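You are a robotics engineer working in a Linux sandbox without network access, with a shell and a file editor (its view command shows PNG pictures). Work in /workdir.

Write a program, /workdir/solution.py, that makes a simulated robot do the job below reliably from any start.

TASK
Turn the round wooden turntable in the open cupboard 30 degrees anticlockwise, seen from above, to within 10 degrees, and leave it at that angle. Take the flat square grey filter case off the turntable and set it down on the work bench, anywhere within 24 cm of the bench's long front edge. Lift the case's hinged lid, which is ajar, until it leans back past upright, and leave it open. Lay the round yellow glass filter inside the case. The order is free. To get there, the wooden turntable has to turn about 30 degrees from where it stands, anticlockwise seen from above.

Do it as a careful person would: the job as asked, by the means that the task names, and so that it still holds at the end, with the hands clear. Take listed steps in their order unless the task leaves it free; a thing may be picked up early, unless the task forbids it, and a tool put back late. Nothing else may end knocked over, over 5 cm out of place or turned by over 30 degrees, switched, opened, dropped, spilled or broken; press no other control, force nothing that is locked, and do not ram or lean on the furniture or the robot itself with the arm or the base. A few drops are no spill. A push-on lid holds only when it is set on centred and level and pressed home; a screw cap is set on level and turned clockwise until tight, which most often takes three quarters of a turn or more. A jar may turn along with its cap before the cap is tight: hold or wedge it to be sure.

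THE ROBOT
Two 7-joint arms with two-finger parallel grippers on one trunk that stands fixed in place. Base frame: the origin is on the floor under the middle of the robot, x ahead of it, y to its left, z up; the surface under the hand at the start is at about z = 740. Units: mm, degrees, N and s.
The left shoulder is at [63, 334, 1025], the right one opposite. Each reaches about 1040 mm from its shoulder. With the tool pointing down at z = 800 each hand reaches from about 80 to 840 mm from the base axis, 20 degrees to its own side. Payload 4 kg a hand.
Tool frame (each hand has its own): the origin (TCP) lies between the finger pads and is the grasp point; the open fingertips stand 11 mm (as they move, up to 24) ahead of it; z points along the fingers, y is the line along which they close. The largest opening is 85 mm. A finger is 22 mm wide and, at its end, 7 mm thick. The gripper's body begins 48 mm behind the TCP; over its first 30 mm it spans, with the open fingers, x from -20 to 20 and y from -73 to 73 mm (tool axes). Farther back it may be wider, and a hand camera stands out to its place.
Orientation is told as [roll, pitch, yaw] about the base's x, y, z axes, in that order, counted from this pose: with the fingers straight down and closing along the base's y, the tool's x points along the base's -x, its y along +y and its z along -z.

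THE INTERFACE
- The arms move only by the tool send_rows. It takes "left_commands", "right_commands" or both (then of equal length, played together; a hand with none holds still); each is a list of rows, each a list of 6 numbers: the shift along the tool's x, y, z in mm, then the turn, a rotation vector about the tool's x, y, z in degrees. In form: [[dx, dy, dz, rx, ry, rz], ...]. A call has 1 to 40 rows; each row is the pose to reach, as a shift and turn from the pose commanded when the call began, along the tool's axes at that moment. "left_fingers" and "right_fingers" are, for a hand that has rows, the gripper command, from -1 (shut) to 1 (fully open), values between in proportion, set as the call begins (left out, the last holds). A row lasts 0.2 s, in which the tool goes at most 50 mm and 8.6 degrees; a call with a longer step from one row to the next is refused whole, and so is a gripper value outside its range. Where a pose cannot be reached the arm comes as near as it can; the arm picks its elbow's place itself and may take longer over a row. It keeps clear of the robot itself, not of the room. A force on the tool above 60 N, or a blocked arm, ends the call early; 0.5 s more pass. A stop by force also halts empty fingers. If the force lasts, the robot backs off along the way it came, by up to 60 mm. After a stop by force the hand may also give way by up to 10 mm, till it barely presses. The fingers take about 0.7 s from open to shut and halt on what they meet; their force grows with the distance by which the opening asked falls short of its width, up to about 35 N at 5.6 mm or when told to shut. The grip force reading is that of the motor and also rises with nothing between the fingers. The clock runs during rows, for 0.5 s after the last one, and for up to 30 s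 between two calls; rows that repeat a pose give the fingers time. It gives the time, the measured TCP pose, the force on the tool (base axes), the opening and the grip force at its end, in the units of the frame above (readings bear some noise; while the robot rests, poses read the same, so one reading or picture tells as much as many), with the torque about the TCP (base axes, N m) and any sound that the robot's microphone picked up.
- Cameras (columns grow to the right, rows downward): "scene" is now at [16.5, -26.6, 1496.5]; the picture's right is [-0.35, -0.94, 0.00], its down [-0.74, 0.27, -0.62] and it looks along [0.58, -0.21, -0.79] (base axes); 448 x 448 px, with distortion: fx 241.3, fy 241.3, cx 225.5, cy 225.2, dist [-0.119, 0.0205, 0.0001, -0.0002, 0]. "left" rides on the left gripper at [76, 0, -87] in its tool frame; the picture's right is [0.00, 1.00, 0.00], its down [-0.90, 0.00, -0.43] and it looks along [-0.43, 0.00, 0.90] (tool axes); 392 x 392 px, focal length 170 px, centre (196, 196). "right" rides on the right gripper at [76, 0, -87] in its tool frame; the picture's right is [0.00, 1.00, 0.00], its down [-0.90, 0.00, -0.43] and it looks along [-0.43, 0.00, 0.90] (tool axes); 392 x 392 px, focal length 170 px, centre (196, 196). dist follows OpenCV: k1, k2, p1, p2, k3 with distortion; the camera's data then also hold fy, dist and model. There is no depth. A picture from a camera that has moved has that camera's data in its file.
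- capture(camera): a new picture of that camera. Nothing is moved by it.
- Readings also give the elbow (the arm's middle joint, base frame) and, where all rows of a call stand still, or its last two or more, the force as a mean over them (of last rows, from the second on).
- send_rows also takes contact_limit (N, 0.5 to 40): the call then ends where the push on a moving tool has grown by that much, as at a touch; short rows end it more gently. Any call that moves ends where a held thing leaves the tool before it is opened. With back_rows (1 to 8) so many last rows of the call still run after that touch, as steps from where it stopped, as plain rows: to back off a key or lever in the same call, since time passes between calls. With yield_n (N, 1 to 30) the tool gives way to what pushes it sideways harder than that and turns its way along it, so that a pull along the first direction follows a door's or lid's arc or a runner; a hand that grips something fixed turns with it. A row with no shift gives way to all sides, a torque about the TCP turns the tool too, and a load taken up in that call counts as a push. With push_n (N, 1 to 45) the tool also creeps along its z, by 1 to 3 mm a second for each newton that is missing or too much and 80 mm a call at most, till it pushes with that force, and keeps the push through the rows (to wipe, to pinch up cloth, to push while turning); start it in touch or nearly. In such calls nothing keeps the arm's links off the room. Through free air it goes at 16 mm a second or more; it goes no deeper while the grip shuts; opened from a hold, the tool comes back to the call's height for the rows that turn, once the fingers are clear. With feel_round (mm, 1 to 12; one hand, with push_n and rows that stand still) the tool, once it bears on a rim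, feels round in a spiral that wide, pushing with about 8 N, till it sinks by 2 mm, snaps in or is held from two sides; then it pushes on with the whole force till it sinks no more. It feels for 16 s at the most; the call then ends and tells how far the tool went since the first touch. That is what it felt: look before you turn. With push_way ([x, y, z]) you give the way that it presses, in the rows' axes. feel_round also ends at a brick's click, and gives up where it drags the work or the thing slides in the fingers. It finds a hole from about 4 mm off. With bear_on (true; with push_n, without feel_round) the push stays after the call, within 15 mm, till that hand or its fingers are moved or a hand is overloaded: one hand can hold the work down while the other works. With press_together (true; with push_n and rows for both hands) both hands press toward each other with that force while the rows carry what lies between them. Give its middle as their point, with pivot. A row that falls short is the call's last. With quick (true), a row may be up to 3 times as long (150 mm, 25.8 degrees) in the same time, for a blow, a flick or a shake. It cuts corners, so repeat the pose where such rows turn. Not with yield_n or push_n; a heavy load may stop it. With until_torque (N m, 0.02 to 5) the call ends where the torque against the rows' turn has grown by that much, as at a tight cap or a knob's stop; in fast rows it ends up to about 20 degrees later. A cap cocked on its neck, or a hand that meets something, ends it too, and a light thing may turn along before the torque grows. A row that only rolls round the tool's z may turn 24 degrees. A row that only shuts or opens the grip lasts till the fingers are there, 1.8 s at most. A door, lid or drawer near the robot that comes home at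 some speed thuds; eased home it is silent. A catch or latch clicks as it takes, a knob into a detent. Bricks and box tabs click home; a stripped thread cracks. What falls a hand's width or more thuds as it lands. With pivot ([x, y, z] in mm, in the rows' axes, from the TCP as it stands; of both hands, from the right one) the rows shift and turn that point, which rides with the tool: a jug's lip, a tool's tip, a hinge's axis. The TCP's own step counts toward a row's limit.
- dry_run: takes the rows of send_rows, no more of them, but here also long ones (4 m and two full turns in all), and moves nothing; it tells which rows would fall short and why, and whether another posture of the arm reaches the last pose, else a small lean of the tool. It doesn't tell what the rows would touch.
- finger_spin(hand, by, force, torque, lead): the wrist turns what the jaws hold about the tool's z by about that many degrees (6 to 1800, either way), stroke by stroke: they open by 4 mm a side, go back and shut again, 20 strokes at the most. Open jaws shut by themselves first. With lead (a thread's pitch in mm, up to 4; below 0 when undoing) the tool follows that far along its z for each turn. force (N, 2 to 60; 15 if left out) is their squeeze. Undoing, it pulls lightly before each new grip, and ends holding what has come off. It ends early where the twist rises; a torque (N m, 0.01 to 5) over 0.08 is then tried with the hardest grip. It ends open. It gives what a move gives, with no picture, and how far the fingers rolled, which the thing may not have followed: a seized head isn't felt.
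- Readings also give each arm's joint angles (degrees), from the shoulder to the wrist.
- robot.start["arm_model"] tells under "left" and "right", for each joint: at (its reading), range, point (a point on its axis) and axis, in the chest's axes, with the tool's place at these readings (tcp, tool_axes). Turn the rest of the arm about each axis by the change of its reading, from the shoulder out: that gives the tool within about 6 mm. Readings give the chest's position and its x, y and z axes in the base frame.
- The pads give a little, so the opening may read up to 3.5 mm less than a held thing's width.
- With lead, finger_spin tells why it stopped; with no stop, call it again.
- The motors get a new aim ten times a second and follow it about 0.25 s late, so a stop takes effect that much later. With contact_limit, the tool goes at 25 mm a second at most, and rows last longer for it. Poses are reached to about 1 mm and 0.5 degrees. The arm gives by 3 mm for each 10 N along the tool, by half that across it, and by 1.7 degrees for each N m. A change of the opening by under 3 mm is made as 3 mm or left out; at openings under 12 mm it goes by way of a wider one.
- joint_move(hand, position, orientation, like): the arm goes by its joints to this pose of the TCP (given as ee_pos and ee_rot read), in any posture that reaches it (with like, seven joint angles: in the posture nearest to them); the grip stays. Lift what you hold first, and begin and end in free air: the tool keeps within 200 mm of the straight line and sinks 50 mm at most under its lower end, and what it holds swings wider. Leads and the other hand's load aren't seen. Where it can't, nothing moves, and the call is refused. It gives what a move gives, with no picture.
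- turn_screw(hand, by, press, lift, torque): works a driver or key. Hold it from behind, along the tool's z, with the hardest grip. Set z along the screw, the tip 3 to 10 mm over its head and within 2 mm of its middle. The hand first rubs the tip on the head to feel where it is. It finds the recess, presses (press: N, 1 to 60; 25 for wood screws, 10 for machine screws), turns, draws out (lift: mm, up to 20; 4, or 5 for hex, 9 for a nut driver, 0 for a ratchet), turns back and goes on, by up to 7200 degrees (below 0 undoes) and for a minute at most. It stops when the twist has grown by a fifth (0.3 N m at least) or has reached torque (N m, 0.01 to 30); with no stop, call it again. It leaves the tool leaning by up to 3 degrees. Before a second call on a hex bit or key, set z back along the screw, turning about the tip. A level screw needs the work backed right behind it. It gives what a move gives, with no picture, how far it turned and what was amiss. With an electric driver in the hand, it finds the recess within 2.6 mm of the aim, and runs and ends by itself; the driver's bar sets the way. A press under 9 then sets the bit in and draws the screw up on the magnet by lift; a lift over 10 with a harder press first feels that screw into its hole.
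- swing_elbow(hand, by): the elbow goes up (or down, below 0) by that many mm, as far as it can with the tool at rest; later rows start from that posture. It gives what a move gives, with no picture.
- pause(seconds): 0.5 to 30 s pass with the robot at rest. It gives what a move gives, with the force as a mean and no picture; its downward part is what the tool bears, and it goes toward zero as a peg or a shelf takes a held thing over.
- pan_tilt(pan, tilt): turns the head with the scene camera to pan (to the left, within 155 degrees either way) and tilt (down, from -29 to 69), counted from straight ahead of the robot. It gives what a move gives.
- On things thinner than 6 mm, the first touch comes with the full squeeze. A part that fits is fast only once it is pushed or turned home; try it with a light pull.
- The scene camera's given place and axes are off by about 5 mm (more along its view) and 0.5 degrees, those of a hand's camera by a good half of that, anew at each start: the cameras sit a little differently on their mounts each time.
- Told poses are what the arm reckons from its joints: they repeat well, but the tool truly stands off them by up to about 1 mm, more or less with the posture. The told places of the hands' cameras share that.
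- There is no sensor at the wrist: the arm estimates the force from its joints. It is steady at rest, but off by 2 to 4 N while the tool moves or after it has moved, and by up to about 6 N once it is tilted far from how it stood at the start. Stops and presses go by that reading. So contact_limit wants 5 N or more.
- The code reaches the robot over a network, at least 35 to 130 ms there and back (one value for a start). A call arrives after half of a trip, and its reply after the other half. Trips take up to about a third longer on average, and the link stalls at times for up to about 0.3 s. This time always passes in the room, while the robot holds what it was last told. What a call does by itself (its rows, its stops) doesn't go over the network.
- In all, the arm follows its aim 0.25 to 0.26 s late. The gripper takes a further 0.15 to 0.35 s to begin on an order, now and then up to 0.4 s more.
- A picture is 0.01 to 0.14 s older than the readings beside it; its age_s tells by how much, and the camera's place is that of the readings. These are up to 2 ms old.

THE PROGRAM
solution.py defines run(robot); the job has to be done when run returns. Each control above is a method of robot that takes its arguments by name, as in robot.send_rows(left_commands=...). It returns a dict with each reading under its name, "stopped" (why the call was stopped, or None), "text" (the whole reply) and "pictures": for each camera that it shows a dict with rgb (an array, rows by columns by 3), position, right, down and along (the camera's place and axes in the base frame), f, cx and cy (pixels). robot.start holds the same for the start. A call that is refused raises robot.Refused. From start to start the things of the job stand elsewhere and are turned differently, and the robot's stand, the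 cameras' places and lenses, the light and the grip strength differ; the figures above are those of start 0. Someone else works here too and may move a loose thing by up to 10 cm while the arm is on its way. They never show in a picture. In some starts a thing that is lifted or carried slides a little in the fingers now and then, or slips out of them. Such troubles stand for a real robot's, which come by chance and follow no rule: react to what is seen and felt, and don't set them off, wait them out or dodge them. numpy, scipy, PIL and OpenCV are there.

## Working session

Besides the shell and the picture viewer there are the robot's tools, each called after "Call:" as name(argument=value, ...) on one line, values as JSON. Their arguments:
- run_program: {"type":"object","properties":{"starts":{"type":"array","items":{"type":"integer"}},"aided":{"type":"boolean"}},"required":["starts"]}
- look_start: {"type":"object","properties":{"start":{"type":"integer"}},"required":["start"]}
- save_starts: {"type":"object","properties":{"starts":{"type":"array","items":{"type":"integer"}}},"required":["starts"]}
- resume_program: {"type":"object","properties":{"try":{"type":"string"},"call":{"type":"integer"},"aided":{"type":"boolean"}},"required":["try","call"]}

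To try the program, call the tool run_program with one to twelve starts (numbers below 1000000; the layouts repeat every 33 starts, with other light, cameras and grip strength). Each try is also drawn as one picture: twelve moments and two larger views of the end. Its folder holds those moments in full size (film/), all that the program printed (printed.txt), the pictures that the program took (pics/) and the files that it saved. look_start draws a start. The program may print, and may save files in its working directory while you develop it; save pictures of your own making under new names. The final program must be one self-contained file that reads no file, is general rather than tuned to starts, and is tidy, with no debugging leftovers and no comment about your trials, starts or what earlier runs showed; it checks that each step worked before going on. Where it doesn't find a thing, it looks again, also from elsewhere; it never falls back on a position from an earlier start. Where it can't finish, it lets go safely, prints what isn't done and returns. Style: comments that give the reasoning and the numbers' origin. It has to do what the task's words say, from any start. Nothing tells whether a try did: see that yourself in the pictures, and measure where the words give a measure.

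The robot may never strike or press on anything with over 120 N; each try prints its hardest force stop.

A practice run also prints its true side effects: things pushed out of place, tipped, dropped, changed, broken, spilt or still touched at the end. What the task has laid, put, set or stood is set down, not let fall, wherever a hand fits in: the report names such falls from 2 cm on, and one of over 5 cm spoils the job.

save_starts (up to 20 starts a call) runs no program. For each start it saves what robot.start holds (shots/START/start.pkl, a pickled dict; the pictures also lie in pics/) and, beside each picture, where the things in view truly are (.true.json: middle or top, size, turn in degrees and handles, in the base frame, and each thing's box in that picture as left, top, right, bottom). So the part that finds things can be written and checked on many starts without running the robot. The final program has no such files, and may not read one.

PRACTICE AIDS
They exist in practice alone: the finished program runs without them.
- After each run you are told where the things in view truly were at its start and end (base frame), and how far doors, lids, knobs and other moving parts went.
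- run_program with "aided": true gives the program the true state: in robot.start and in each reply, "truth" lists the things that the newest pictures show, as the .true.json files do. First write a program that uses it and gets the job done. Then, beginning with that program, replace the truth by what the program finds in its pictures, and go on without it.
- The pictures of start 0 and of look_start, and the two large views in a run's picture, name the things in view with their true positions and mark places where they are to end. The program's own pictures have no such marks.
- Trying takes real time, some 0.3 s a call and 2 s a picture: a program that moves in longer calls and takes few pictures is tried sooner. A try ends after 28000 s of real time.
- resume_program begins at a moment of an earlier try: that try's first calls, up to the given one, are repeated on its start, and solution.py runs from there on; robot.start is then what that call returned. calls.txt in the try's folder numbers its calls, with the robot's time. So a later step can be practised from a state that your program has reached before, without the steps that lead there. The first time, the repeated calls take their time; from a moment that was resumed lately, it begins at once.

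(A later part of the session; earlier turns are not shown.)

Call:
run_program(starts=[398,399,400,401,402,403,404,405,406,407,408,409])

```text
start 398: the program ran to its end; ended at 204 s after 91 calls; force stops 0; side effects: none; picture: runs/107_start398/film.png
truly, at the start (base frame, mm): wooden turntable middle [910.0, -140.0, 973.0], turned to -0.0 degrees (shut 0.0, open 360.0); grey filter case middle [834.0, -35.0, 990.0], turned -135.0 degrees; bench front strip top [315.0, 50.0, 740.0], turned -90.0 degrees; grey filter case lid middle [838.0, -38.0, 1020.0], turned to 24.6 degrees (shut 0.0, open 125.0); yellow filter middle [234.0, 153.0, 743.0], turned 10.0 degrees; grey filter case top [835.0, -35.0, 986.0], turned -135.0 degrees; cupboard wing latch middle [540.0, -495.0, 1172.0], turned to 90.0 degrees (shut 0.0, open 90.0); wide-angle lens front cap middle [482.0, 118.0, 841.0], turned -70.0 degrees; wide-angle lens focus ring middle [482.0, 118.0, 804.0], turned to 0.0 degrees (shut 0.0, open 120.0); wide-angle lens middle [482.0, 118.0, 792.0], turned -70.0 degrees; reportage lens front cap middle [572.0, 50.0, 829.0], turned -82.0 degrees
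truly, at the end (base frame, mm): wooden turntable middle [910.0, -140.0, 973.0], turned to 29.1 degrees (shut 0.0, open 360.0); grey filter case middle [358.0, -260.0, 747.0], turned 180.0 degrees; bench front strip top [315.0, 50.0, 740.0], turned -90.0 degrees; grey filter case lid middle [358.0, -332.0, 798.0], turned to 117.8 degrees (shut 0.0, open 125.0); yellow filter middle [358.0, -260.0, 747.0], turned 10.0 degrees; grey filter case top [358.0, -260.0, 743.0], turned 180.0 degrees; ultra-wide lens front cap middle [480.0, -20.0, 799.0], turned -115.0 degrees; right cupboard door middle [646.0, -405.0, 990.0], turned to 128.0 degrees (shut 0.0, open 128.0); ultra-wide lens focus ring middle [480.0, -20.0, 787.0], turned to 0.0 degrees (shut 0.0, open 120.0); ultra-wide lens middle [480.0, -20.0, 771.0], turned -115.0 degrees; ultra-wide lens aperture ring middle [480.0, -20.0, 760.0], turned to 0.0 degrees (shut 0.0, open 51.0); reportage lens front cap middle [572.0, 50.0, 829.0], turned -82.0 degrees; camera battery middle [506.0, -541.0, 750.0], turned -70.0 degrees; wide-angle lens front cap middle [482.0, 118.0, 841.0], turned -70.0 degrees; reportage lens focus ring middle [572.0, 50.0, 799.0], turned to 0.0 degrees (shut 0.0, open 120.0)
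truly, parts that move: wooden turntable turns from 0 (shut) to 360 (open) degrees: -0 at the start, -0 to 29.1 on the way, 29.1 at the end; grey filter case lid turns from 0 (shut) to 125 (open) degrees: 24.6 at the start, 24.4 to 117.8 on the way, 117.8 at the end; cupboard wing latch turns from 0 (shut) to 90 (open) degrees: 90 at the start, 90 to 90 on the way, 90 at the end; wide-angle lens focus ring turns from 0 (shut) to 120 (open) degrees: 0 at the start, 0 to 0 on the way, 0 at the end; right cupboard door turns from 0 (shut) to 128 (open) degrees: 128 at the start, 128 to 128 on the way, 128 at the end; telephoto lens aperture ring turns from 0 (shut) to 51 (open) degrees: 0 at the start, 0 to 0 on the way, 0 at the end; telephoto lens focus ring turns from 0 (shut) to 120 (open) degrees: 0 at the start, 0 to 0 on the way, 0 at the end; portrait lens focus ring turns from 0 (shut) to 120 (open) degrees: 0 at the start, 0 to 0 on the way, 0 at the end
Done: turntable at 29 degrees, lid at 121 degrees.

start 399: the program ran to its end; ended at 274 s after 126 calls; force stops 0; side effects: none; picture: runs/107_start399/film.png
truly, at the start (base frame, mm): wooden turntable middle [960.0, -190.0, 973.0], turned to -0.0 degrees (shut 0.0, open 360.0); grey filter case middle [884.0, -84.0, 990.0], turned -135.0 degrees; bench front strip top [365.0, 0.0, 740.0], turned -90.0 degrees; grey filter case lid middle [888.0, -88.0, 1020.0], turned to 24.6 degrees (shut 0.0, open 125.0); yellow filter middle [336.0, 115.0, 743.0], turned -27.0 degrees; grey filter case top [885.0, -85.0, 986.0], turned -135.0 degrees; wide-angle lens front cap middle [532.0, 68.0, 841.0], turned -70.0 degrees; wide-angle lens focus ring middle [532.0, 68.0, 804.0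], turned to 0.0 degrees (shut 0.0, open 120.0); wide-angle lens middle [532.0, 68.0, 792.0], turned -70.0 degrees
truly, at the end (base frame, mm): wooden turntable middle [961.0, -189.0, 973.0], turned to 29.9 degrees (shut 0.0, open 360.0); grey filter case middle [402.0, -255.0, 747.0], turned 180.0 degrees; bench front strip top [365.0, 0.0, 740.0], turned -90.0 degrees; grey filter case lid middle [401.0, -329.0, 797.0], turned to 118.8 degrees (shut 0.0, open 125.0); yellow filter middle [403.0, -257.0, 747.0], turned -30.0 degrees; grey filter case top [402.0, -256.0, 743.0], turned 180.0 degrees; ultra-wide lens front cap middle [530.0, -70.0, 799.0], turned -115.0 degrees; ultra-wide lens focus ring middle [530.0, -70.0, 787.0], turned to 0.0 degrees (shut 0.0, open 120.0); ultra-wide lens middle [530.0, -70.0, 771.0], turned -115.0 degrees; ultra-wide lens aperture ring middle [530.0, -70.0, 760.0], turned to 0.0 degrees (shut 0.0, open 51.0); right cupboard door middle [696.0, -455.0, 990.0], turned to 128.0 degrees (shut 0.0, open 128.0); wide-angle lens front cap middle [532.0, 68.0, 841.0], turned -70.0 degrees; reportage lens front cap middle [622.0, 0.0, 829.0], turned -82.0 degrees; wide-angle lens focus ring middle [532.0, 68.0, 804.0], turned to 0.0 degrees (shut 0.0, open 120.0); reportage lens focus ring middle [622.0, 0.0, 799.0], turned to 0.0 degrees (shut 0.0, open 120.0); wide-angle lens middle [532.0, 68.0, 792.0], turned -70.0 degrees
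truly, parts that move: wooden turntable turns from 0 (shut) to 360 (open) degrees: -0 at the start, -0.2 to 29.9 on the way, 29.9 at the end; grey filter case lid turns from 0 (shut) to 125 (open) degrees: 24.6 at the start, 24.3 to 119.5 on the way, 118.8 at the end; wide-angle lens focus ring turns from 0 (shut) to 120 (open) degrees: 0 at the start, 0 to 0 on the way, 0 at the end; right cupboard door turns from 0 (shut) to 128 (open) degrees: 128 at the start, 128 to 128 on the way, 128 at the end; cupboard wing latch turns from 0 (shut) to 90 (open) degrees: 90 at the start, 90 to 90 on the way, 90 at the end; ultra-wide lens focus ring turns from 0 (shut) to 120 (open) degrees: 0 at the start, 0 to 0 on the way, 0 at the end; left cupboard door turns from 0 (shut) to 125 (open) degrees: 0 at the start, 0 to 0 on the way, 0 at the end; macro lens aperture ring turns from 0 (shut) to 60 (open) degrees: 0 at the start, 0 to 0 on the way, 0 at the end
opening the lid: the case is no longer where it was
Done: turntable at 29 degrees, lid at 123 degrees.

start 400: the program ran to its end; ended at 227 s after 101 calls; force stops 0; side effects: none; picture: runs/107_start400/film.png
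truly, at the start (base frame, mm): wooden turntable middle [960.0, -240.0, 973.0], turned to -0.0 degrees (shut 0.0, open 360.0); grey filter case middle [884.0, -134.0, 990.0], turned -135.0 degrees; bench front strip top [365.0, -50.0, 740.0], turned -90.0 degrees; grey filter case lid middle [888.0, -138.0, 1020.0], turned to 24.6 degrees (shut 0.0, open 125.0); yellow filter middle [414.0, 63.0, 743.0], turned -134.0 degrees; grey filter case top [885.0, -135.0, 986.0], turned -135.0 degrees; wide-angle lens front cap middle [532.0, 18.0, 841.0], turned -70.0 degrees; wide-angle lens focus ring middle [532.0, 18.0, 804.0], turned to 0.0 degrees (shut 0.0, open 120.0); wide-angle lens middle [532.0, 18.0, 792.0], turned -70.0 degrees
truly, at the end (base frame, mm): wooden turntable middle [960.0, -240.0, 973.0], turned to 29.4 degrees (shut 0.0, open 360.0); grey filter case middle [404.0, -256.0, 747.0], turned 180.0 degrees; bench front strip top [365.0, -50.0, 740.0], turned -90.0 degrees; grey filter case lid middle [404.0, -329.0, 797.0], turned to 119.0 degrees (shut 0.0, open 125.0); yellow filter middle [405.0, -257.0, 747.0], turned -2.0 degrees; grey filter case top [404.0, -256.0, 743.0], turned 180.0 degrees; ultra-wide lens front cap middle [530.0, -120.0, 799.0], turned -115.0 degrees; ultra-wide lens focus ring middle [530.0, -120.0, 787.0], turned to 0.0 degrees (shut 0.0, open 120.0); ultra-wide lens middle [530.0, -120.0, 771.0], turned -115.0 degrees; ultra-wide lens aperture ring middle [530.0, -120.0, 760.0], turned to 0.0 degrees (shut 0.0, open 51.0); wide-angle lens front cap middle [532.0, 18.0, 841.0], turned -70.0 degrees; reportage lens front cap middle [622.0, -50.0, 829.0], turned -82.0 degrees; wide-angle lens focus ring middle [532.0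, 18.0, 804.0], turned to 0.0 degrees (shut 0.0, open 120.0); wide-angle lens middle [532.0, 18.0, 792.0], turned -70.0 degrees; reportage lens focus ring middle [622.0, -50.0, 799.0], turned to 0.0 degrees (shut 0.0, open 120.0); reportage lens middle [622.0, -50.0, 786.0], turned -82.0 degrees
truly, parts that move: wooden turntable turns from 0 (shut) to 360 (open) degrees: -0 at the start, -0 to 29.4 on the way, 29.4 at the end; grey filter case lid turns from 0 (shut) to 125 (open) degrees: 24.6 at the start, 24.2 to 119 on the way, 119 at the end; wide-angle lens focus ring turns from 0 (shut) to 120 (open) degrees: 0 at the start, 0 to 0 on the way, 0 at the end; cupboard wing latch turns from 0 (shut) to 90 (open) degrees: 90 at the start, 90 to 90 on the way, 90 at the end; right cupboard door turns from 0 (shut) to 128 (open) degrees: 128 at the start, 128 to 128 on the way, 128 at the end; telephoto lens aperture ring turns from 0 (shut) to 51 (open) degrees: 0 at the start, 0 to 0 on the way, 0 at the end; ultra-wide lens focus ring turns from 0 (shut) to 120 (open) degrees: 0 at the start, 0 to 0 on the way, 0 at the end; portrait lens focus ring turns from 0 (shut) to 120 (open) degrees: 0 at the start, 0 to 0 on the way, 0 at the end
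Done: turntable at 30 degrees, lid at 125 degrees.

start 401: the program ran to its end; ended at 207 s after 91 calls; force stops 0; side effects: none; picture: runs/107_start401/film.png
truly, at the start (base frame, mm): wooden turntable middle [910.0, -190.0, 973.0], turned to -0.0 degrees (shut 0.0, open 360.0); grey filter case middle [834.0, -85.0, 990.0], turned -135.0 degrees; bench front strip top [315.0, 0.0, 740.0], turned -90.0 degrees; grey filter case lid middle [838.0, -88.0, 1020.0], turned to 24.6 degrees (shut 0.0, open 125.0); yellow filter middle [313.0, 110.0, 743.0], turned 78.0 degrees; grey filter case top [835.0, -85.0, 986.0], turned -135.0 degrees; wide-angle lens front cap middle [482.0, 68.0, 841.0], turned -70.0 degrees; wide-angle lens focus ring middle [482.0, 68.0, 804.0], turned to 0.0 degrees (shut 0.0, open 120.0); wide-angle lens middle [482.0, 68.0, 792.0], turned -70.0 degrees
truly, at the end (base frame, mm): wooden turntable middle [910.0, -190.0, 973.0], turned to 29.2 degrees (shut 0.0, open 360.0); grey filter case middle [353.0, -259.0, 747.0], turned 179.0 degrees; bench front strip top [315.0, 0.0, 740.0], turned -90.0 degrees; grey filter case lid middle [352.0, -332.0, 797.0], turned to 118.5 degrees (shut 0.0, open 125.0); yellow filter middle [352.0, -260.0, 747.0], turned 78.0 degrees; grey filter case top [353.0, -260.0, 743.0], turned 179.0 degrees; ultra-wide lens front cap middle [480.0, -70.0, 799.0], turned -115.0 degrees; ultra-wide lens focus ring middle [480.0, -70.0, 787.0], turned to 0.0 degrees (shut 0.0, open 120.0); ultra-wide lens middle [480.0, -70.0, 771.0], turned -115.0 degrees; ultra-wide lens aperture ring middle [480.0, -70.0, 760.0], turned to 0.0 degrees (shut 0.0, open 51.0); right cupboard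 door middle [646.0, -455.0, 990.0], turned to 128.0 degrees (shut 0.0, open 128.0); cupboard wing latch middle [540.0, -545.0, 1172.0], turned to 90.0 degrees (shut 0.0, open 90.0); wide-angle lens front cap middle [482.0, 68.0, 841.0], turned -70.0 degrees; reportage lens front cap middle [572.0, 0.0, 829.0], turned -82.0 degrees; wide-angle lens focus ring middle [482.0, 68.0, 804.0], turned to 0.0 degrees (shut 0.0, open 120.0); reportage lens focus ring middle [572.0, 0.0, 799.0], turned to 0.0 degrees (shut 0.0, open 120.0)
truly, parts that move: wooden turntable turns from 0 (shut) to 360 (open) degrees: -0 at the start, -0 to 29.2 on the way, 29.2 at the end; grey filter case lid turns from 0 (shut) to 125 (open) degrees: 24.6 at the start, 23.8 to 118.8 on the way, 118.5 at the end; wide-angle lens focus ring turns from 0 (shut) to 120 (open) degrees: 0 at the start, 0 to 0 on the way, 0 at the end; right cupboard door turns from 0 (shut) to 128 (open) degrees: 128 at the start, 128 to 128 on the way, 128 at the end; cupboard wing latch turns from 0 (shut) to 90 (open) degrees: 90 at the start, 90 to 90 on the way, 90 at the end; ultra-wide lens focus ring turns from 0 (shut) to 120 (open) degrees: 0 at the start, 0 to 0 on the way, 0 at the end; telephoto lens aperture ring turns from 0 (shut) to 51 (open) degrees: 0 at the start, 0 to 0 on the way, 0 at the end; left cupboard door turns from 0 (shut) to 125 (open) degrees: 0 at the start, 0 to 0 on the way, 0 at the end
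Done: turntable at 30 degrees, lid at 120 degrees.

start 402: the program ran to its end; ended at 213 s after 93 calls; force stops 0; side effects: none; picture: runs/107_start402/film.png
truly, at the start (base frame, mm): wooden turntable middle [910.0, -190.0, 973.0], turned to -0.0 degrees (shut 0.0, open 360.0); grey filter case middle [834.0, -85.0, 990.0], turned -135.0 degrees; bench front strip top [315.0, 0.0, 740.0], turned -90.0 degrees; grey filter case lid middle [838.0, -88.0, 1020.0], turned to 24.6 degrees (shut 0.0, open 125.0); yellow filter middle [286.0, 96.0, 743.0], turned -161.0 degrees; grey filter case top [835.0, -85.0, 986.0], turned -135.0 degrees; wide-angle lens front cap middle [482.0, 68.0, 841.0], turned -70.0 degrees; cupboard wing latch middle [540.0, -545.0, 1172.0], turned to 90.0 degrees (shut 0.0, open 90.0); wide-angle lens focus ring middle [482.0, 68.0, 804.0], turned to 0.0 degrees (shut 0.0, open 120.0); wide-angle lens middle [482.0, 68.0, 792.0], turned -70.0 degrees; reportage lens front cap middle [572.0, 0.0, 829.0], turned -82.0 degrees; ultra-wide lens front cap middle [480.0, -70.0, 799.0], turned -115.0 degrees
truly, at the end (base frame, mm): wooden turntable middle [910.0, -190.0, 973.0], turned to 30.7 degrees (shut 0.0, open 360.0); grey filter case middle [357.0, -259.0, 747.0], turned -180.0 degrees; bench front strip top [315.0, 0.0, 740.0], turned -90.0 degrees; grey filter case lid middle [358.0, -332.0, 798.0], turned to 118.1 degrees (shut 0.0, open 125.0); yellow filter middle [359.0, -261.0, 747.0], turned -160.0 degrees; grey filter case top [357.0, -260.0, 743.0], turned -180.0 degrees; ultra-wide lens front cap middle [480.0, -70.0, 799.0], turned -115.0 degrees; ultra-wide lens focus ring middle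 [480.0, -70.0, 787.0], turned to 0.0 degrees (shut 0.0, open 120.0); ultra-wide lens middle [480.0, -70.0, 771.0], turned -115.0 degrees; ultra-wide lens aperture ring middle [480.0, -70.0, 760.0], turned to 0.0 degrees (shut 0.0, open 51.0); right cupboard door middle [646.0, -455.0, 990.0], turned to 128.0 degrees (shut 0.0, open 128.0); wide-angle lens front cap middle [482.0, 68.0, 841.0], turned -70.0 degrees; reportage lens front cap middle [572.0, 0.0, 829.0], turned -82.0 degrees; wide-angle lens focus ring middle [482.0, 68.0, 804.0], turned to 0.0 degrees (shut 0.0, open 120.0); reportage lens focus ring middle [572.0, 0.0, 799.0], turned to 0.0 degrees (shut 0.0, open 120.0); wide-angle lens middle [482.0, 68.0, 792.0], turned -70.0 degrees
truly, parts that move: wooden turntable turns from 0 (shut) to 360 (open) degrees: -0 at the start, -0 to 30.7 on the way, 30.7 at the end; grey filter case lid turns from 0 (shut) to 125 (open) degrees: 24.6 at the start, 24.1 to 118.1 on the way, 118.1 at the end; cupboard wing latch turns from 0 (shut) to 90 (open) degrees: 90 at the start, 90 to 90 on the way, 90 at the end; wide-angle lens focus ring turns from 0 (shut) to 120 (open) degrees: 0 at the start, 0 to 0 on the way, 0 at the end; right cupboard door turns from 0 (shut) to 128 (open) degrees: 128 at the start, 128 to 128 on the way, 128 at the end; telephoto lens aperture ring turns from 0 (shut) to 51 (open) degrees: 0 at the start, 0 to 0 on the way, 0 at the end; portrait lens focus ring turns from 0 (shut) to 120 (open) degrees: 0 at the start, 0 to 0 on the way, 0 at the end; telephoto lens focus ring turns from 0 (shut) to 120 (open) degrees: 0 at the start, 0 to 0 on the way, 0 at the end
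Done: turntable at 30 degrees, lid at 122 degrees.

start 403: the program ran to its end; ended at 267 s after 114 calls; force stops 0; side effects: none; picture: runs/107_start403/film.png
truly, at the start (base frame, mm): wooden turntable middle [910.0, -240.0, 973.0], turned to -0.0 degrees (shut 0.0, open 360.0); grey filter case middle [834.0, -134.0, 990.0], turned -135.0 degrees; bench front strip top [315.0, -50.0, 740.0], turned -90.0 degrees; grey filter case lid middle [838.0, -138.0, 1020.0], turned to 24.6 degrees (shut 0.0, open 125.0); yellow filter middle [346.0, 39.0, 743.0], turned 44.0 degrees; grey filter case top [835.0, -135.0, 986.0], turned -135.0 degrees; wide-angle lens front cap middle [482.0, 18.0, 841.0], turned -70.0 degrees; ultra-wide lens front cap middle [480.0, -120.0, 799.0], turned -115.0 degrees
truly, at the end (base frame, mm): wooden turntable middle [910.0, -239.0, 973.0], turned to 30.6 degrees (shut 0.0, open 360.0); grey filter case middle [355.0, -258.0, 747.0], turned 180.0 degrees; bench front strip top [315.0, -50.0, 740.0], turned -90.0 degrees; grey filter case lid middle [355.0, -331.0, 797.0], turned to 118.4 degrees (shut 0.0, open 125.0); yellow filter middle [357.0, -260.0, 747.0], turned 180.0 degrees; grey filter case top [355.0, -259.0, 743.0], turned 180.0 degrees; ultra-wide lens front cap middle [480.0, -120.0, 799.0], turned -115.0 degrees; ultra-wide lens focus ring middle [480.0, -120.0, 787.0], turned to 0.0 degrees (shut 0.0, open 120.0); ultra-wide lens middle [480.0, -120.0, 771.0], turned -115.0 degrees; ultra-wide lens aperture ring middle [480.0, -120.0, 760.0], turned to 0.0 degrees (shut 0.0, open 51.0); wide-angle lens front cap middle [482.0, 18.0, 841.0], turned -70.0 degrees; reportage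 lens front cap middle [572.0, -50.0, 829.0], turned -82.0 degrees; wide-angle lens focus ring middle [482.0, 18.0, 804.0], turned to 0.0 degrees (shut 0.0, open 120.0); wide-angle lens middle [482.0, 18.0, 792.0], turned -70.0 degrees; reportage lens focus ring middle [572.0, -50.0, 799.0], turned to 0.0 degrees (shut 0.0, open 120.0); reportage lens middle [572.0, -50.0, 786.0], turned -82.0 degrees
truly, parts that move: wooden turntable turns from 0 (shut) to 360 (open) degrees: -0 at the start, -0 to 30.6 on the way, 30.6 at the end; grey filter case lid turns from 0 (shut) to 125 (open) degrees: 24.6 at the start, 24.1 to 118.6 on the way, 118.4 at the end; cupboard wing latch turns from 0 (shut) to 90 (open) degrees: 90 at the start, 90 to 90 on the way, 90 at the end; right cupboard door turns from 0 (shut) to 128 (open) degrees: 128 at the start, 128 to 128 on the way, 128 at the end; telephoto lens aperture ring turns from 0 (shut) to 51 (open) degrees: 0 at the start, 0 to 0 on the way, 0 at the end; portrait lens focus ring turns from 0 (shut) to 120 (open) degrees: 0 at the start, 0 to 0 on the way, 0 at the end; macro lens aperture ring turns from 0 (shut) to 60 (open) degrees: 0 at the start, 0 to 0 on the way, 0 at the end; macro lens focus ring turns from 0 (shut) to 120 (open) degrees: 0 at the start, 0 to 0 on the way, 0 at the end
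laying the filter in the case: the filter is no longer where it was
Done: turntable at 30 degrees, lid at 121 degrees.

start 404: the program ran to its end; ended at 209 s after 91 calls; force stops 0; side effects: none; picture: runs/107_start404/film.png
truly, at the start (base frame, mm): wooden turntable middle [910.0, -190.0, 973.0], turned to -0.0 degrees (shut 0.0, open 360.0); grey filter case middle [834.0, -85.0, 990.0], turned -135.0 degrees; bench front strip top [315.0, 0.0, 740.0], turned -90.0 degrees; grey filter case lid middle [838.0, -88.0, 1020.0], turned to 24.6 degrees (shut 0.0, open 125.0); yellow filter middle [260.0, 101.0, 743.0], turned -91.0 degrees; grey filter case top [835.0, -85.0, 986.0], turned -135.0 degrees; wide-angle lens front cap middle [482.0, 68.0, 841.0], turned -70.0 degrees; cupboard wing latch middle [540.0, -545.0, 1172.0], turned to 90.0 degrees (shut 0.0, open 90.0); wide-angle lens focus ring middle [482.0, 68.0, 804.0], turned to 0.0 degrees (shut 0.0, open 120.0); wide-angle lens middle [482.0, 68.0, 792.0], turned -70.0 degrees; reportage lens front cap middle [572.0, 0.0, 829.0], turned -82.0 degrees
truly, at the end (base frame, mm): wooden turntable middle [910.0, -190.0, 973.0], turned to 31.1 degrees (shut 0.0, open 360.0); grey filter case middle [353.0, -259.0, 747.0], turned 180.0 degrees; bench front strip top [315.0, 0.0, 740.0], turned -90.0 degrees; grey filter case lid middle [352.0, -332.0, 797.0], turned to 118.4 degrees (shut 0.0, open 125.0); yellow filter middle [351.0, -259.0, 747.0], turned -91.0 degrees; grey filter case top [353.0, -260.0, 743.0], turned 180.0 degrees; ultra-wide lens front cap middle [480.0, -70.0, 799.0], turned -115.0 degrees; ultra-wide lens focus ring middle [480.0, -70.0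, 787.0], turned to 0.0 degrees (shut 0.0, open 120.0); ultra-wide lens middle [480.0, -70.0, 771.0], turned -115.0 degrees; ultra-wide lens aperture ring middle [480.0, -70.0, 760.0], turned to 0.0 degrees (shut 0.0, open 51.0); right cupboard door middle [646.0, -455.0, 990.0], turned to 128.0 degrees (shut 0.0, open 128.0); wide-angle lens front cap middle [482.0, 68.0, 841.0], turned -70.0 degrees; cupboard wing latch middle [540.0, -545.0, 1172.0], turned to 90.0 degrees (shut 0.0, open 90.0); reportage lens front cap middle [572.0, 0.0, 829.0], turned -82.0 degrees; wide-angle lens focus ring middle [482.0, 68.0, 804.0], turned to 0.0 degrees (shut 0.0, open 120.0); reportage lens focus ring middle [572.0, 0.0, 799.0], turned to 0.0 degrees (shut 0.0, open 120.0)
truly, parts that move: wooden turntable turns from 0 (shut) to 360 (open) degrees: -0 at the start, -0 to 31.1 on the way, 31.1 at the end; grey filter case lid turns from 0 (shut) to 125 (open) degrees: 24.6 at the start, 24.5 to 118.6 on the way, 118.4 at the end; cupboard wing latch turns from 0 (shut) to 90 (open) degrees: 90 at the start, 90 to 90 on the way, 90 at the end; wide-angle lens focus ring turns from 0 (shut) to 120 (open) degrees: 0 at the start, 0 to 0 on the way, 0 at the end; right cupboard door turns from 0 (shut) to 128 (open) degrees: 128 at the start, 128 to 128 on the way, 128 at the end; telephoto lens aperture ring turns from 0 (shut) to 51 (open) degrees: 0 at the start, 0 to 0 on the way, 0 at the end; telephoto lens focus ring turns from 0 (shut) to 120 (open) degrees: 0 at the start, 0 to 0 on the way, 0 at the end; ultra-wide lens focus ring turns from 0 (shut) to 120 (open) degrees: 0 at the start, 0 to 0 on the way, 0 at the end
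Done: turntable at 30 degrees, lid at 120 degrees.

start 405: the program ran to its end; ended at 232 s after 106 calls; force stops 0; side effects: none; picture: runs/107_start405/film.png
truly, at the start (base frame, mm): wooden turntable middle [910.0, -140.0, 973.0], turned to -0.0 degrees (shut 0.0, open 360.0); grey filter case middle [834.0, -35.0, 990.0], turned -135.0 degrees; bench front strip top [315.0, 50.0, 740.0], turned -90.0 degrees; grey filter case lid middle [838.0, -38.0, 1020.0], turned to 24.6 degrees (shut 0.0, open 125.0); yellow filter middle [285.0, 156.0, 743.0], turned 175.0 degrees; grey filter case top [835.0, -35.0, 986.0], turned -135.0 degrees; wide-angle lens front cap middle [482.0, 118.0, 841.0], turned -70.0 degrees; cupboard wing latch middle [540.0, -495.0, 1172.0], turned to 90.0 degrees (shut 0.0, open 90.0); wide-angle lens focus ring middle [482.0, 118.0, 804.0], turned to 0.0 degrees (shut 0.0, open 120.0); wide-angle lens middle [482.0, 118.0, 792.0], turned -70.0 degrees; reportage lens front cap middle [572.0, 50.0, 829.0], turned -82.0 degrees
truly, at the end (base frame, mm): wooden turntable middle [910.0, -139.0, 973.0], turned to 30.3 degrees (shut 0.0, open 360.0); grey filter case middle [358.0, -259.0, 747.0], turned -179.0 degrees; bench front strip top [315.0, 50.0, 740.0], turned -90.0 degrees; grey filter case lid middle [359.0, -332.0, 798.0], turned to 118.2 degrees (shut 0.0, open 125.0); yellow filter middle [358.0, -261.0, 747.0], turned 175.0 degrees; grey filter case top [358.0, -260.0, 743.0], turned -179.0 degrees; ultra-wide lens front cap middle [480.0, -20.0, 799.0], turned -115.0 degrees; right cupboard door middle [646.0, -405.0, 990.0], turned to 128.0 degrees (shut 0.0, open 128.0); ultra-wide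 lens focus ring middle [480.0, -20.0, 787.0], turned to 0.0 degrees (shut 0.0, open 120.0); ultra-wide lens middle [480.0, -20.0, 771.0], turned -115.0 degrees; ultra-wide lens aperture ring middle [480.0, -20.0, 760.0], turned to 0.0 degrees (shut 0.0, open 51.0); reportage lens front cap middle [572.0, 50.0, 829.0], turned -82.0 degrees; camera battery middle [506.0, -541.0, 750.0], turned -70.0 degrees; wide-angle lens front cap middle [482.0, 118.0, 841.0], turned -70.0 degrees; reportage lens focus ring middle [572.0, 50.0, 799.0], turned to 0.0 degrees (shut 0.0, open 120.0)
truly, parts that move: wooden turntable turns from 0 (shut) to 360 (open) degrees: -0 at the start, -0 to 30.3 on the way, 30.3 at the end; grey filter case lid turns from 0 (shut) to 125 (open) degrees: 24.6 at the start, 23.1 to 118.2 on the way, 118.2 at the end; cupboard wing latch turns from 0 (shut) to 90 (open) degrees: 90 at the start, 90 to 90 on the way, 90 at the end; wide-angle lens focus ring turns from 0 (shut) to 120 (open) degrees: 0 at the start, 0 to 0 on the way, 0 at the end; right cupboard door turns from 0 (shut) to 128 (open) degrees: 128 at the start, 128 to 128 on the way, 128 at the end; telephoto lens aperture ring turns from 0 (shut) to 51 (open) degrees: 0 at the start, 0 to 0 on the way, 0 at the end; ultra-wide lens focus ring turns from 0 (shut) to 120 (open) degrees: 0 at the start, 0 to 0 on the way, 0 at the end; ultra-wide lens aperture ring turns from 0 (shut) to 51 (open) degrees: 0 at the start, 0 to 0 on the way, 0 at the end
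setting the case on the bench: stopped in row 7 (right hand): the held thing left the tool; the commanded pose is now the measured one
Done: turntable at 30 degrees, lid at 123 degrees.

start 406: the program ran to its end; ended at 205 s after 94 calls; force stops 0; side effects: none; picture: runs/107_start406/film.png
truly, at the start (base frame, mm): wooden turntable middle [910.0, -140.0, 973.0], turned to -0.0 degrees (shut 0.0, open 360.0); grey filter case middle [834.0, -35.0, 990.0], turned -135.0 degrees; bench front strip top [315.0, 50.0, 740.0], turned -90.0 degrees; grey filter case lid middle [838.0, -38.0, 1020.0], turned to 24.6 degrees (shut 0.0, open 125.0); yellow filter middle [252.0, 169.0, 743.0], turned 141.0 degrees; grey filter case top [835.0, -35.0, 986.0], turned -135.0 degrees; cupboard wing latch middle [540.0, -495.0, 1172.0], turned to 90.0 degrees (shut 0.0, open 90.0); wide-angle lens front cap middle [482.0, 118.0, 841.0], turned -70.0 degrees; wide-angle lens focus ring middle [482.0, 118.0, 804.0], turned to 0.0 degrees (shut 0.0, open 120.0); wide-angle lens middle [482.0, 118.0, 792.0], turned -70.0 degrees; right cupboard door middle [646.0, -405.0, 990.0], turned to 128.0 degrees (shut 0.0, open 128.0)
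truly, at the end (base frame, mm): wooden turntable middle [910.0, -140.0, 973.0], turned to 28.6 degrees (shut 0.0, open 360.0); grey filter case middle [356.0, -258.0, 747.0], turned -180.0 degrees; bench front strip top [315.0, 50.0, 740.0], turned -90.0 degrees; grey filter case lid middle [356.0, -331.0, 798.0], turned to 118.1 degrees (shut 0.0, open 125.0); yellow filter middle [356.0, -260.0, 747.0], turned 142.0 degrees; grey filter case top [356.0, -259.0, 743.0], turned -180.0 degrees; ultra-wide lens front cap middle [480.0, -20.0, 799.0], turned -115.0 degrees; right cupboard door middle [646.0, -405.0, 990.0], turned to 128.0 degrees (shut 0.0, open 128.0); ultra-wide lens focus ring middle [480.0, -20.0, 787.0], turned to 0.0 degrees (shut 0.0, open 120.0); ultra-wide lens middle [480.0, -20.0, 771.0], turned -115.0 degrees; ultra-wide lens aperture ring middle [480.0, -20.0, 760.0], turned to 0.0 degrees (shut 0.0, open 51.0); reportage lens front cap middle [572.0, 50.0, 829.0], turned -82.0 degrees; camera battery middle [506.0, -541.0, 750.0], turned -70.0 degrees; wide-angle lens front cap middle [482.0, 118.0, 841.0], turned -70.0 degrees
truly, parts that move: wooden turntable turns from 0 (shut) to 360 (open) degrees: -0 at the start, -0 to 28.6 on the way, 28.6 at the end; grey filter case lid turns from 0 (shut) to 125 (open) degrees: 24.6 at the start, 24.1 to 118.1 on the way, 118.1 at the end; cupboard wing latch turns from 0 (shut) to 90 (open) degrees: 90 at the start, 90 to 90 on the way, 90 at the end; wide-angle lens focus ring turns from 0 (shut) to 120 (open) degrees: 0 at the start, 0 to 0 on the way, 0 at the end; right cupboard door turns from 0 (shut) to 128 (open) degrees: 128 at the start, 128 to 128 on the way, 128 at the end;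 telephoto lens aperture ring turns from 0 (shut) to 51 (open) degrees: 0 at the start, 0 to 0 on the way, 0 at the end; telephoto lens focus ring turns from 0 (shut) to 120 (open) degrees: 0 at the start, 0 to 0 on the way, 0 at the end; portrait lens focus ring turns from 0 (shut) to 120 (open) degrees: 0 at the start, 0 to 0 on the way, 0 at the end
Done: turntable at 28 degrees, lid at 121 degrees.

start 407: the program ran to its end; ended at 300 s after 142 calls; force stops 0; side effects: none; picture: runs/107_start407/film.png
truly, at the start (base frame, mm): wooden turntable middle [910.0, -240.0, 973.0], turned to -0.0 degrees (shut 0.0, open 360.0); grey filter case middle [834.0, -135.0, 990.0], turned -135.0 degrees; bench front strip top [315.0, -50.0, 740.0], turned -90.0 degrees; grey filter case lid middle [838.0, -138.0, 1020.0], turned to 24.6 degrees (shut 0.0, open 125.0); yellow filter middle [282.0, 70.0, 743.0], turned 23.0 degrees; grey filter case top [835.0, -135.0, 986.0], turned -135.0 degrees; wide-angle lens front cap middle [482.0, 18.0, 841.0], turned -70.0 degrees; wide-angle lens focus ring middle [482.0, 18.0, 804.0], turned to 0.0 degrees (shut 0.0, open 120.0); wide-angle lens middle [482.0, 18.0, 792.0], turned -70.0 degrees; ultra-wide lens front cap middle [480.0, -120.0, 799.0], turned -115.0 degrees; reportage lens front cap middle [572.0, -50.0, 829.0], turned -82.0 degrees
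truly, at the end (base frame, mm): wooden turntable middle [910.0, -239.0, 973.0], turned to 31.1 degrees (shut 0.0, open 360.0); grey filter case middle [354.0, -257.0, 747.0], turned -180.0 degrees; bench front strip top [315.0, -50.0, 740.0], turned -90.0 degrees; grey filter case lid middle [354.0, -330.0, 798.0], turned to 118.0 degrees (shut 0.0, open 125.0); yellow filter middle [354.0, -258.0, 747.0], turned 22.0 degrees; grey filter case top [354.0, -258.0, 743.0], turned -180.0 degrees; ultra-wide lens front cap middle [480.0, -120.0, 799.0], turned -115.0 degrees; ultra-wide lens focus ring middle [480.0, -120.0, 787.0], turned to 0.0 degrees (shut 0.0, open 120.0); ultra-wide lens middle [480.0, -120.0, 771.0], turned -115.0 degrees; ultra-wide lens aperture ring middle [480.0, -120.0, 760.0], turned to 0.0 degrees (shut 0.0, open 51.0); wide-angle lens front cap middle [482.0, 18.0, 841.0], turned -70.0 degrees; reportage lens front cap middle [572.0, -50.0, 829.0], turned -82.0 degrees; wide-angle lens focus ring middle [482.0, 18.0, 804.0], turned to 0.0 degrees (shut 0.0, open 120.0); wide-angle lens middle [482.0, 18.0, 792.0], turned -70.0 degrees; reportage lens focus ring middle [572.0, -50.0, 799.0], turned to 0.0 degrees (shut 0.0, open 120.0); reportage lens middle [572.0, -50.0, 786.0], turned -82.0 degrees
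truly, parts that move: wooden turntable turns from 0 (shut) to 360 (open) degrees: -0 at the start, -0 to 31.1 on the way, 31.1 at the end; grey filter case lid turns from 0 (shut) to 125 (open) degrees: 24.6 at the start, 24.5 to 118.1 on the way, 118 at the end; wide-angle lens focus ring turns from 0 (shut) to 120 (open) degrees: 0 at the start, 0 to 0 on the way, 0 at the end; cupboard wing latch turns from 0 (shut) to 90 (open) degrees: 90 at the start, 90 to 90 on the way, 90 at the end; right cupboard door turns from 0 (shut) to 128 (open) degrees: 128 at the start, 128 to 128 on the way, 128 at the end; telephoto lens aperture ring turns from 0 (shut) to 51 (open) degrees: 0 at the start, 0 to 0 on the way, 0 at the end; portrait lens focus ring turns from 0 (shut) to 120 (open) degrees: 0 at the start, 0 to 0 on the way, 0 at the end; telephoto lens focus ring turns from 0 (shut) to 120 (open) degrees: 0 at the start, 0 to 0 on the way, 0 at the end
setting the case on the bench: stopped in row 1 (right hand): the held thing left the tool; the commanded pose is now the measured one
laying the filter in the case: the filter is no longer where it was
laying the filter in the case: stopped in row 11 (right hand): the held thing left the tool; the commanded pose is now the measured one
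Done: turntable at 30 degrees, lid at 120 degrees.

start 408: the program ran to its end; ended at 226 s after 99 calls; force stops 0; side effects: none; picture: runs/107_start408/film.png
truly, at the start (base frame, mm): wooden turntable middle [960.0, -240.0, 973.0], turned to -0.0 degrees (shut 0.0, open 360.0); grey filter case middle [884.0, -135.0, 990.0], turned -135.0 degrees; bench front strip top [365.0, -50.0, 740.0], turned -90.0 degrees; grey filter case lid middle [888.0, -138.0, 1020.0], turned to 24.6 degrees (shut 0.0, open 125.0); yellow filter middle [374.0, 47.0, 743.0], turned 21.0 degrees; grey filter case top [885.0, -135.0, 986.0], turned -135.0 degrees; wide-angle lens front cap middle [532.0, 18.0, 841.0], turned -70.0 degrees; wide-angle lens focus ring middle [532.0, 18.0, 804.0], turned to 0.0 degrees (shut 0.0, open 120.0); wide-angle lens middle [532.0, 18.0, 792.0], turned -70.0 degrees
truly, at the end (base frame, mm): wooden turntable middle [960.0, -240.0, 973.0], turned to 29.1 degrees (shut 0.0, open 360.0); grey filter case middle [404.0, -257.0, 747.0], turned -180.0 degrees; bench front strip top [365.0, -50.0, 740.0], turned -90.0 degrees; grey filter case lid middle [404.0, -330.0, 798.0], turned to 118.2 degrees (shut 0.0, open 125.0); yellow filter middle [405.0, -258.0, 747.0], turned 111.0 degrees; grey filter case top [404.0, -258.0, 743.0], turned -180.0 degrees; ultra-wide lens front cap middle [530.0, -120.0, 799.0], turned -115.0 degrees; ultra-wide lens focus ring middle [530.0, -120.0, 787.0], turned to 0.0 degrees (shut 0.0, open 120.0); ultra-wide lens middle [530.0, -120.0, 771.0], turned -115.0 degrees; ultra-wide lens aperture ring middle [530.0, -120.0, 760.0], turned to 0.0 degrees (shut 0.0, open 51.0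); wide-angle lens front cap middle [532.0, 18.0, 841.0], turned -70.0 degrees; reportage lens front cap middle [622.0, -50.0, 829.0], turned -82.0 degrees; wide-angle lens focus ring middle [532.0, 18.0, 804.0], turned to 0.0 degrees (shut 0.0, open 120.0); wide-angle lens middle [532.0, 18.0, 792.0], turned -70.0 degrees; reportage lens focus ring middle [622.0, -50.0, 799.0], turned to 0.0 degrees (shut 0.0, open 120.0); reportage lens middle [622.0, -50.0, 786.0], turned -82.0 degrees
truly, parts that move: wooden turntable turns from 0 (shut) to 360 (open) degrees: -0 at the start, -0 to 29.1 on the way, 29.1 at the end; grey filter case lid turns from 0 (shut) to 125 (open) degrees: 24.6 at the start, 24.2 to 118.6 on the way, 118.2 at the end; wide-angle lens focus ring turns from 0 (shut) to 120 (open) degrees: 0 at the start, 0 to 0 on the way, 0 at the end; cupboard wing latch turns from 0 (shut) to 90 (open) degrees: 90 at the start, 90 to 90 on the way, 90 at the end; left cupboard door turns from 0 (shut) to 125 (open) degrees: 0 at the start, 0 to 0 on the way, 0 at the end; macro lens aperture ring turns from 0 (shut) to 60 (open) degrees: 0 at the start, 0 to 0 on the way, 0 at the end; reportage lens focus ring turns from 0 (shut) to 120 (open) degrees: 0 at the start, 0 to 0 on the way, 0 at the end; macro lens focus ring turns from 0 (shut) to 120 (open) degrees: 0 at the start, 0 to 0 on the way, 0 at the end
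Done: turntable at 30 degrees, lid at 122 degrees.

start 409: the program ran to its end; ended at 205 s after 93 calls; force stops 0; side effects: none; picture: runs/107_start409/film.png
truly, at the start (base frame, mm): wooden turntable middle [910.0, -190.0, 973.0], turned to -0.0 degrees (shut 0.0, open 360.0); grey filter case middle [834.0, -85.0, 990.0], turned -135.0 degrees; bench front strip top [315.0, 0.0, 740.0], turned -90.0 degrees; grey filter case lid middle [838.0, -88.0, 1020.0], turned to 24.6 degrees (shut 0.0, open 125.0); yellow filter middle [249.0, 101.0, 743.0], turned -2.0 degrees; grey filter case top [835.0, -85.0, 986.0], turned -135.0 degrees; wide-angle lens front cap middle [482.0, 68.0, 841.0], turned -70.0 degrees; cupboard wing latch middle [540.0, -545.0, 1172.0], turned to 90.0 degrees (shut 0.0, open 90.0); wide-angle lens focus ring middle [482.0, 68.0, 804.0], turned to 0.0 degrees (shut 0.0, open 120.0); wide-angle lens middle [482.0, 68.0, 792.0], turned -70.0 degrees; reportage lens front cap middle [572.0, 0.0, 829.0], turned -82.0 degrees; ultra-wide lens front cap middle [480.0, -70.0, 799.0], turned -115.0 degrees
truly, at the end (base frame, mm): wooden turntable middle [910.0, -190.0, 973.0], turned to 29.6 degrees (shut 0.0, open 360.0); grey filter case middle [358.0, -258.0, 747.0], turned -180.0 degrees; bench front strip top [315.0, 0.0, 740.0], turned -90.0 degrees; grey filter case lid middle [359.0, -331.0, 798.0], turned to 118.2 degrees (shut 0.0, open 125.0); yellow filter middle [358.0, -260.0, 747.0], turned -2.0 degrees; grey filter case top [358.0, -259.0, 743.0], turned -180.0 degrees; ultra-wide lens front cap middle [480.0, -70.0, 799.0], turned -115.0 degrees; ultra-wide lens focus ring middle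 [480.0, -70.0, 787.0], turned to 0.0 degrees (shut 0.0, open 120.0); ultra-wide lens middle [480.0, -70.0, 771.0], turned -115.0 degrees; ultra-wide lens aperture ring middle [480.0, -70.0, 760.0], turned to 0.0 degrees (shut 0.0, open 51.0); right cupboard door middle [646.0, -455.0, 990.0], turned to 128.0 degrees (shut 0.0, open 128.0); cupboard wing latch middle [540.0, -545.0, 1172.0], turned to 90.0 degrees (shut 0.0, open 90.0); wide-angle lens front cap middle [482.0, 68.0, 841.0], turned -70.0 degrees; reportage lens front cap middle [572.0, 0.0, 829.0], turned -82.0 degrees; wide-angle lens focus ring middle [482.0, 68.0, 804.0], turned to 0.0 degrees (shut 0.0, open 120.0); reportage lens focus ring middle [572.0, 0.0, 799.0], turned to 0.0 degrees (shut 0.0, open 120.0)
truly, parts that move: wooden turntable turns from 0 (shut) to 360 (open) degrees: -0 at the start, -0 to 29.6 on the way, 29.6 at the end; grey filter case lid turns from 0 (shut) to 125 (open) degrees: 24.6 at the start, 24.2 to 118.4 on the way, 118.2 at the end; cupboard wing latch turns from 0 (shut) to 90 (open) degrees: 90 at the start, 90 to 90 on the way, 90 at the end; wide-angle lens focus ring turns from 0 (shut) to 120 (open) degrees: 0 at the start, 0 to 0 on the way, 0 at the end; right cupboard door turns from 0 (shut) to 128 (open) degrees: 128 at the start, 128 to 128 on the way, 128 at the end; telephoto lens aperture ring turns from 0 (shut) to 51 (open) degrees: 0 at the start, 0 to 0 on the way, 0 at the end; portrait lens focus ring turns from 0 (shut) to 120 (open) degrees: 0 at the start, 0 to 0 on the way, 0 at the end; telephoto lens focus ring turns from 0 (shut) to 120 (open) degrees: 0 at the start, 0 to 0 on the way, 0 at the end
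Done: turntable at 30 degrees, lid at 123 degrees.
```

```bash
cd /workdir && cmp solution.py dev/final_candidate_10.py && echo same && wc -l solution.py && ls runs | tail -15 && ls runs/107_start407
```

```text
same
1807 solution.py
104_start396
104_start397
106_start388
107_start398
107_start399
107_start400
107_start401
107_start402
107_start403
107_start404
107_start405
107_start406
107_start407
107_start408
107_start409
calls.txt
film
film.png
pics
printed.txt
solution.py
```

View /workdir/runs/107_start407/film.png

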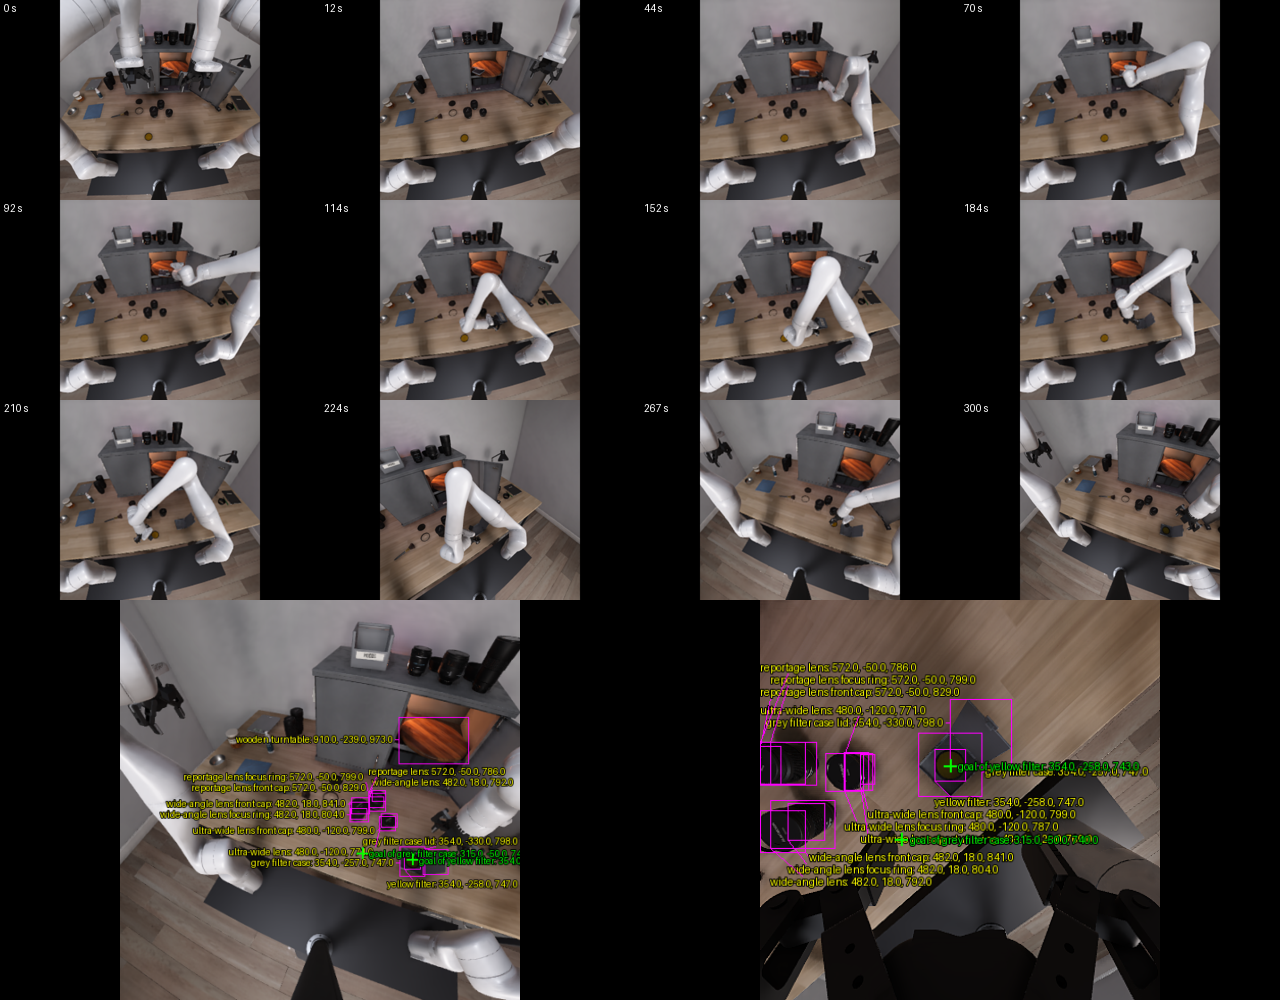

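```bash
cd /workdir && cat runs/107_start407/printed.txt | head -80
```

```text
setting the case on the bench: stopped in row 1 (right hand): the held thing left the tool; the commanded pose is now the measured one
laying the filter in the case: the filter is no longer where it was
laying the filter in the case: stopped in row 11 (right hand): the held thing left the tool; the commanded pose is now the measured one
Done: turntable at 30 degrees, lid at 120 degrees.
```

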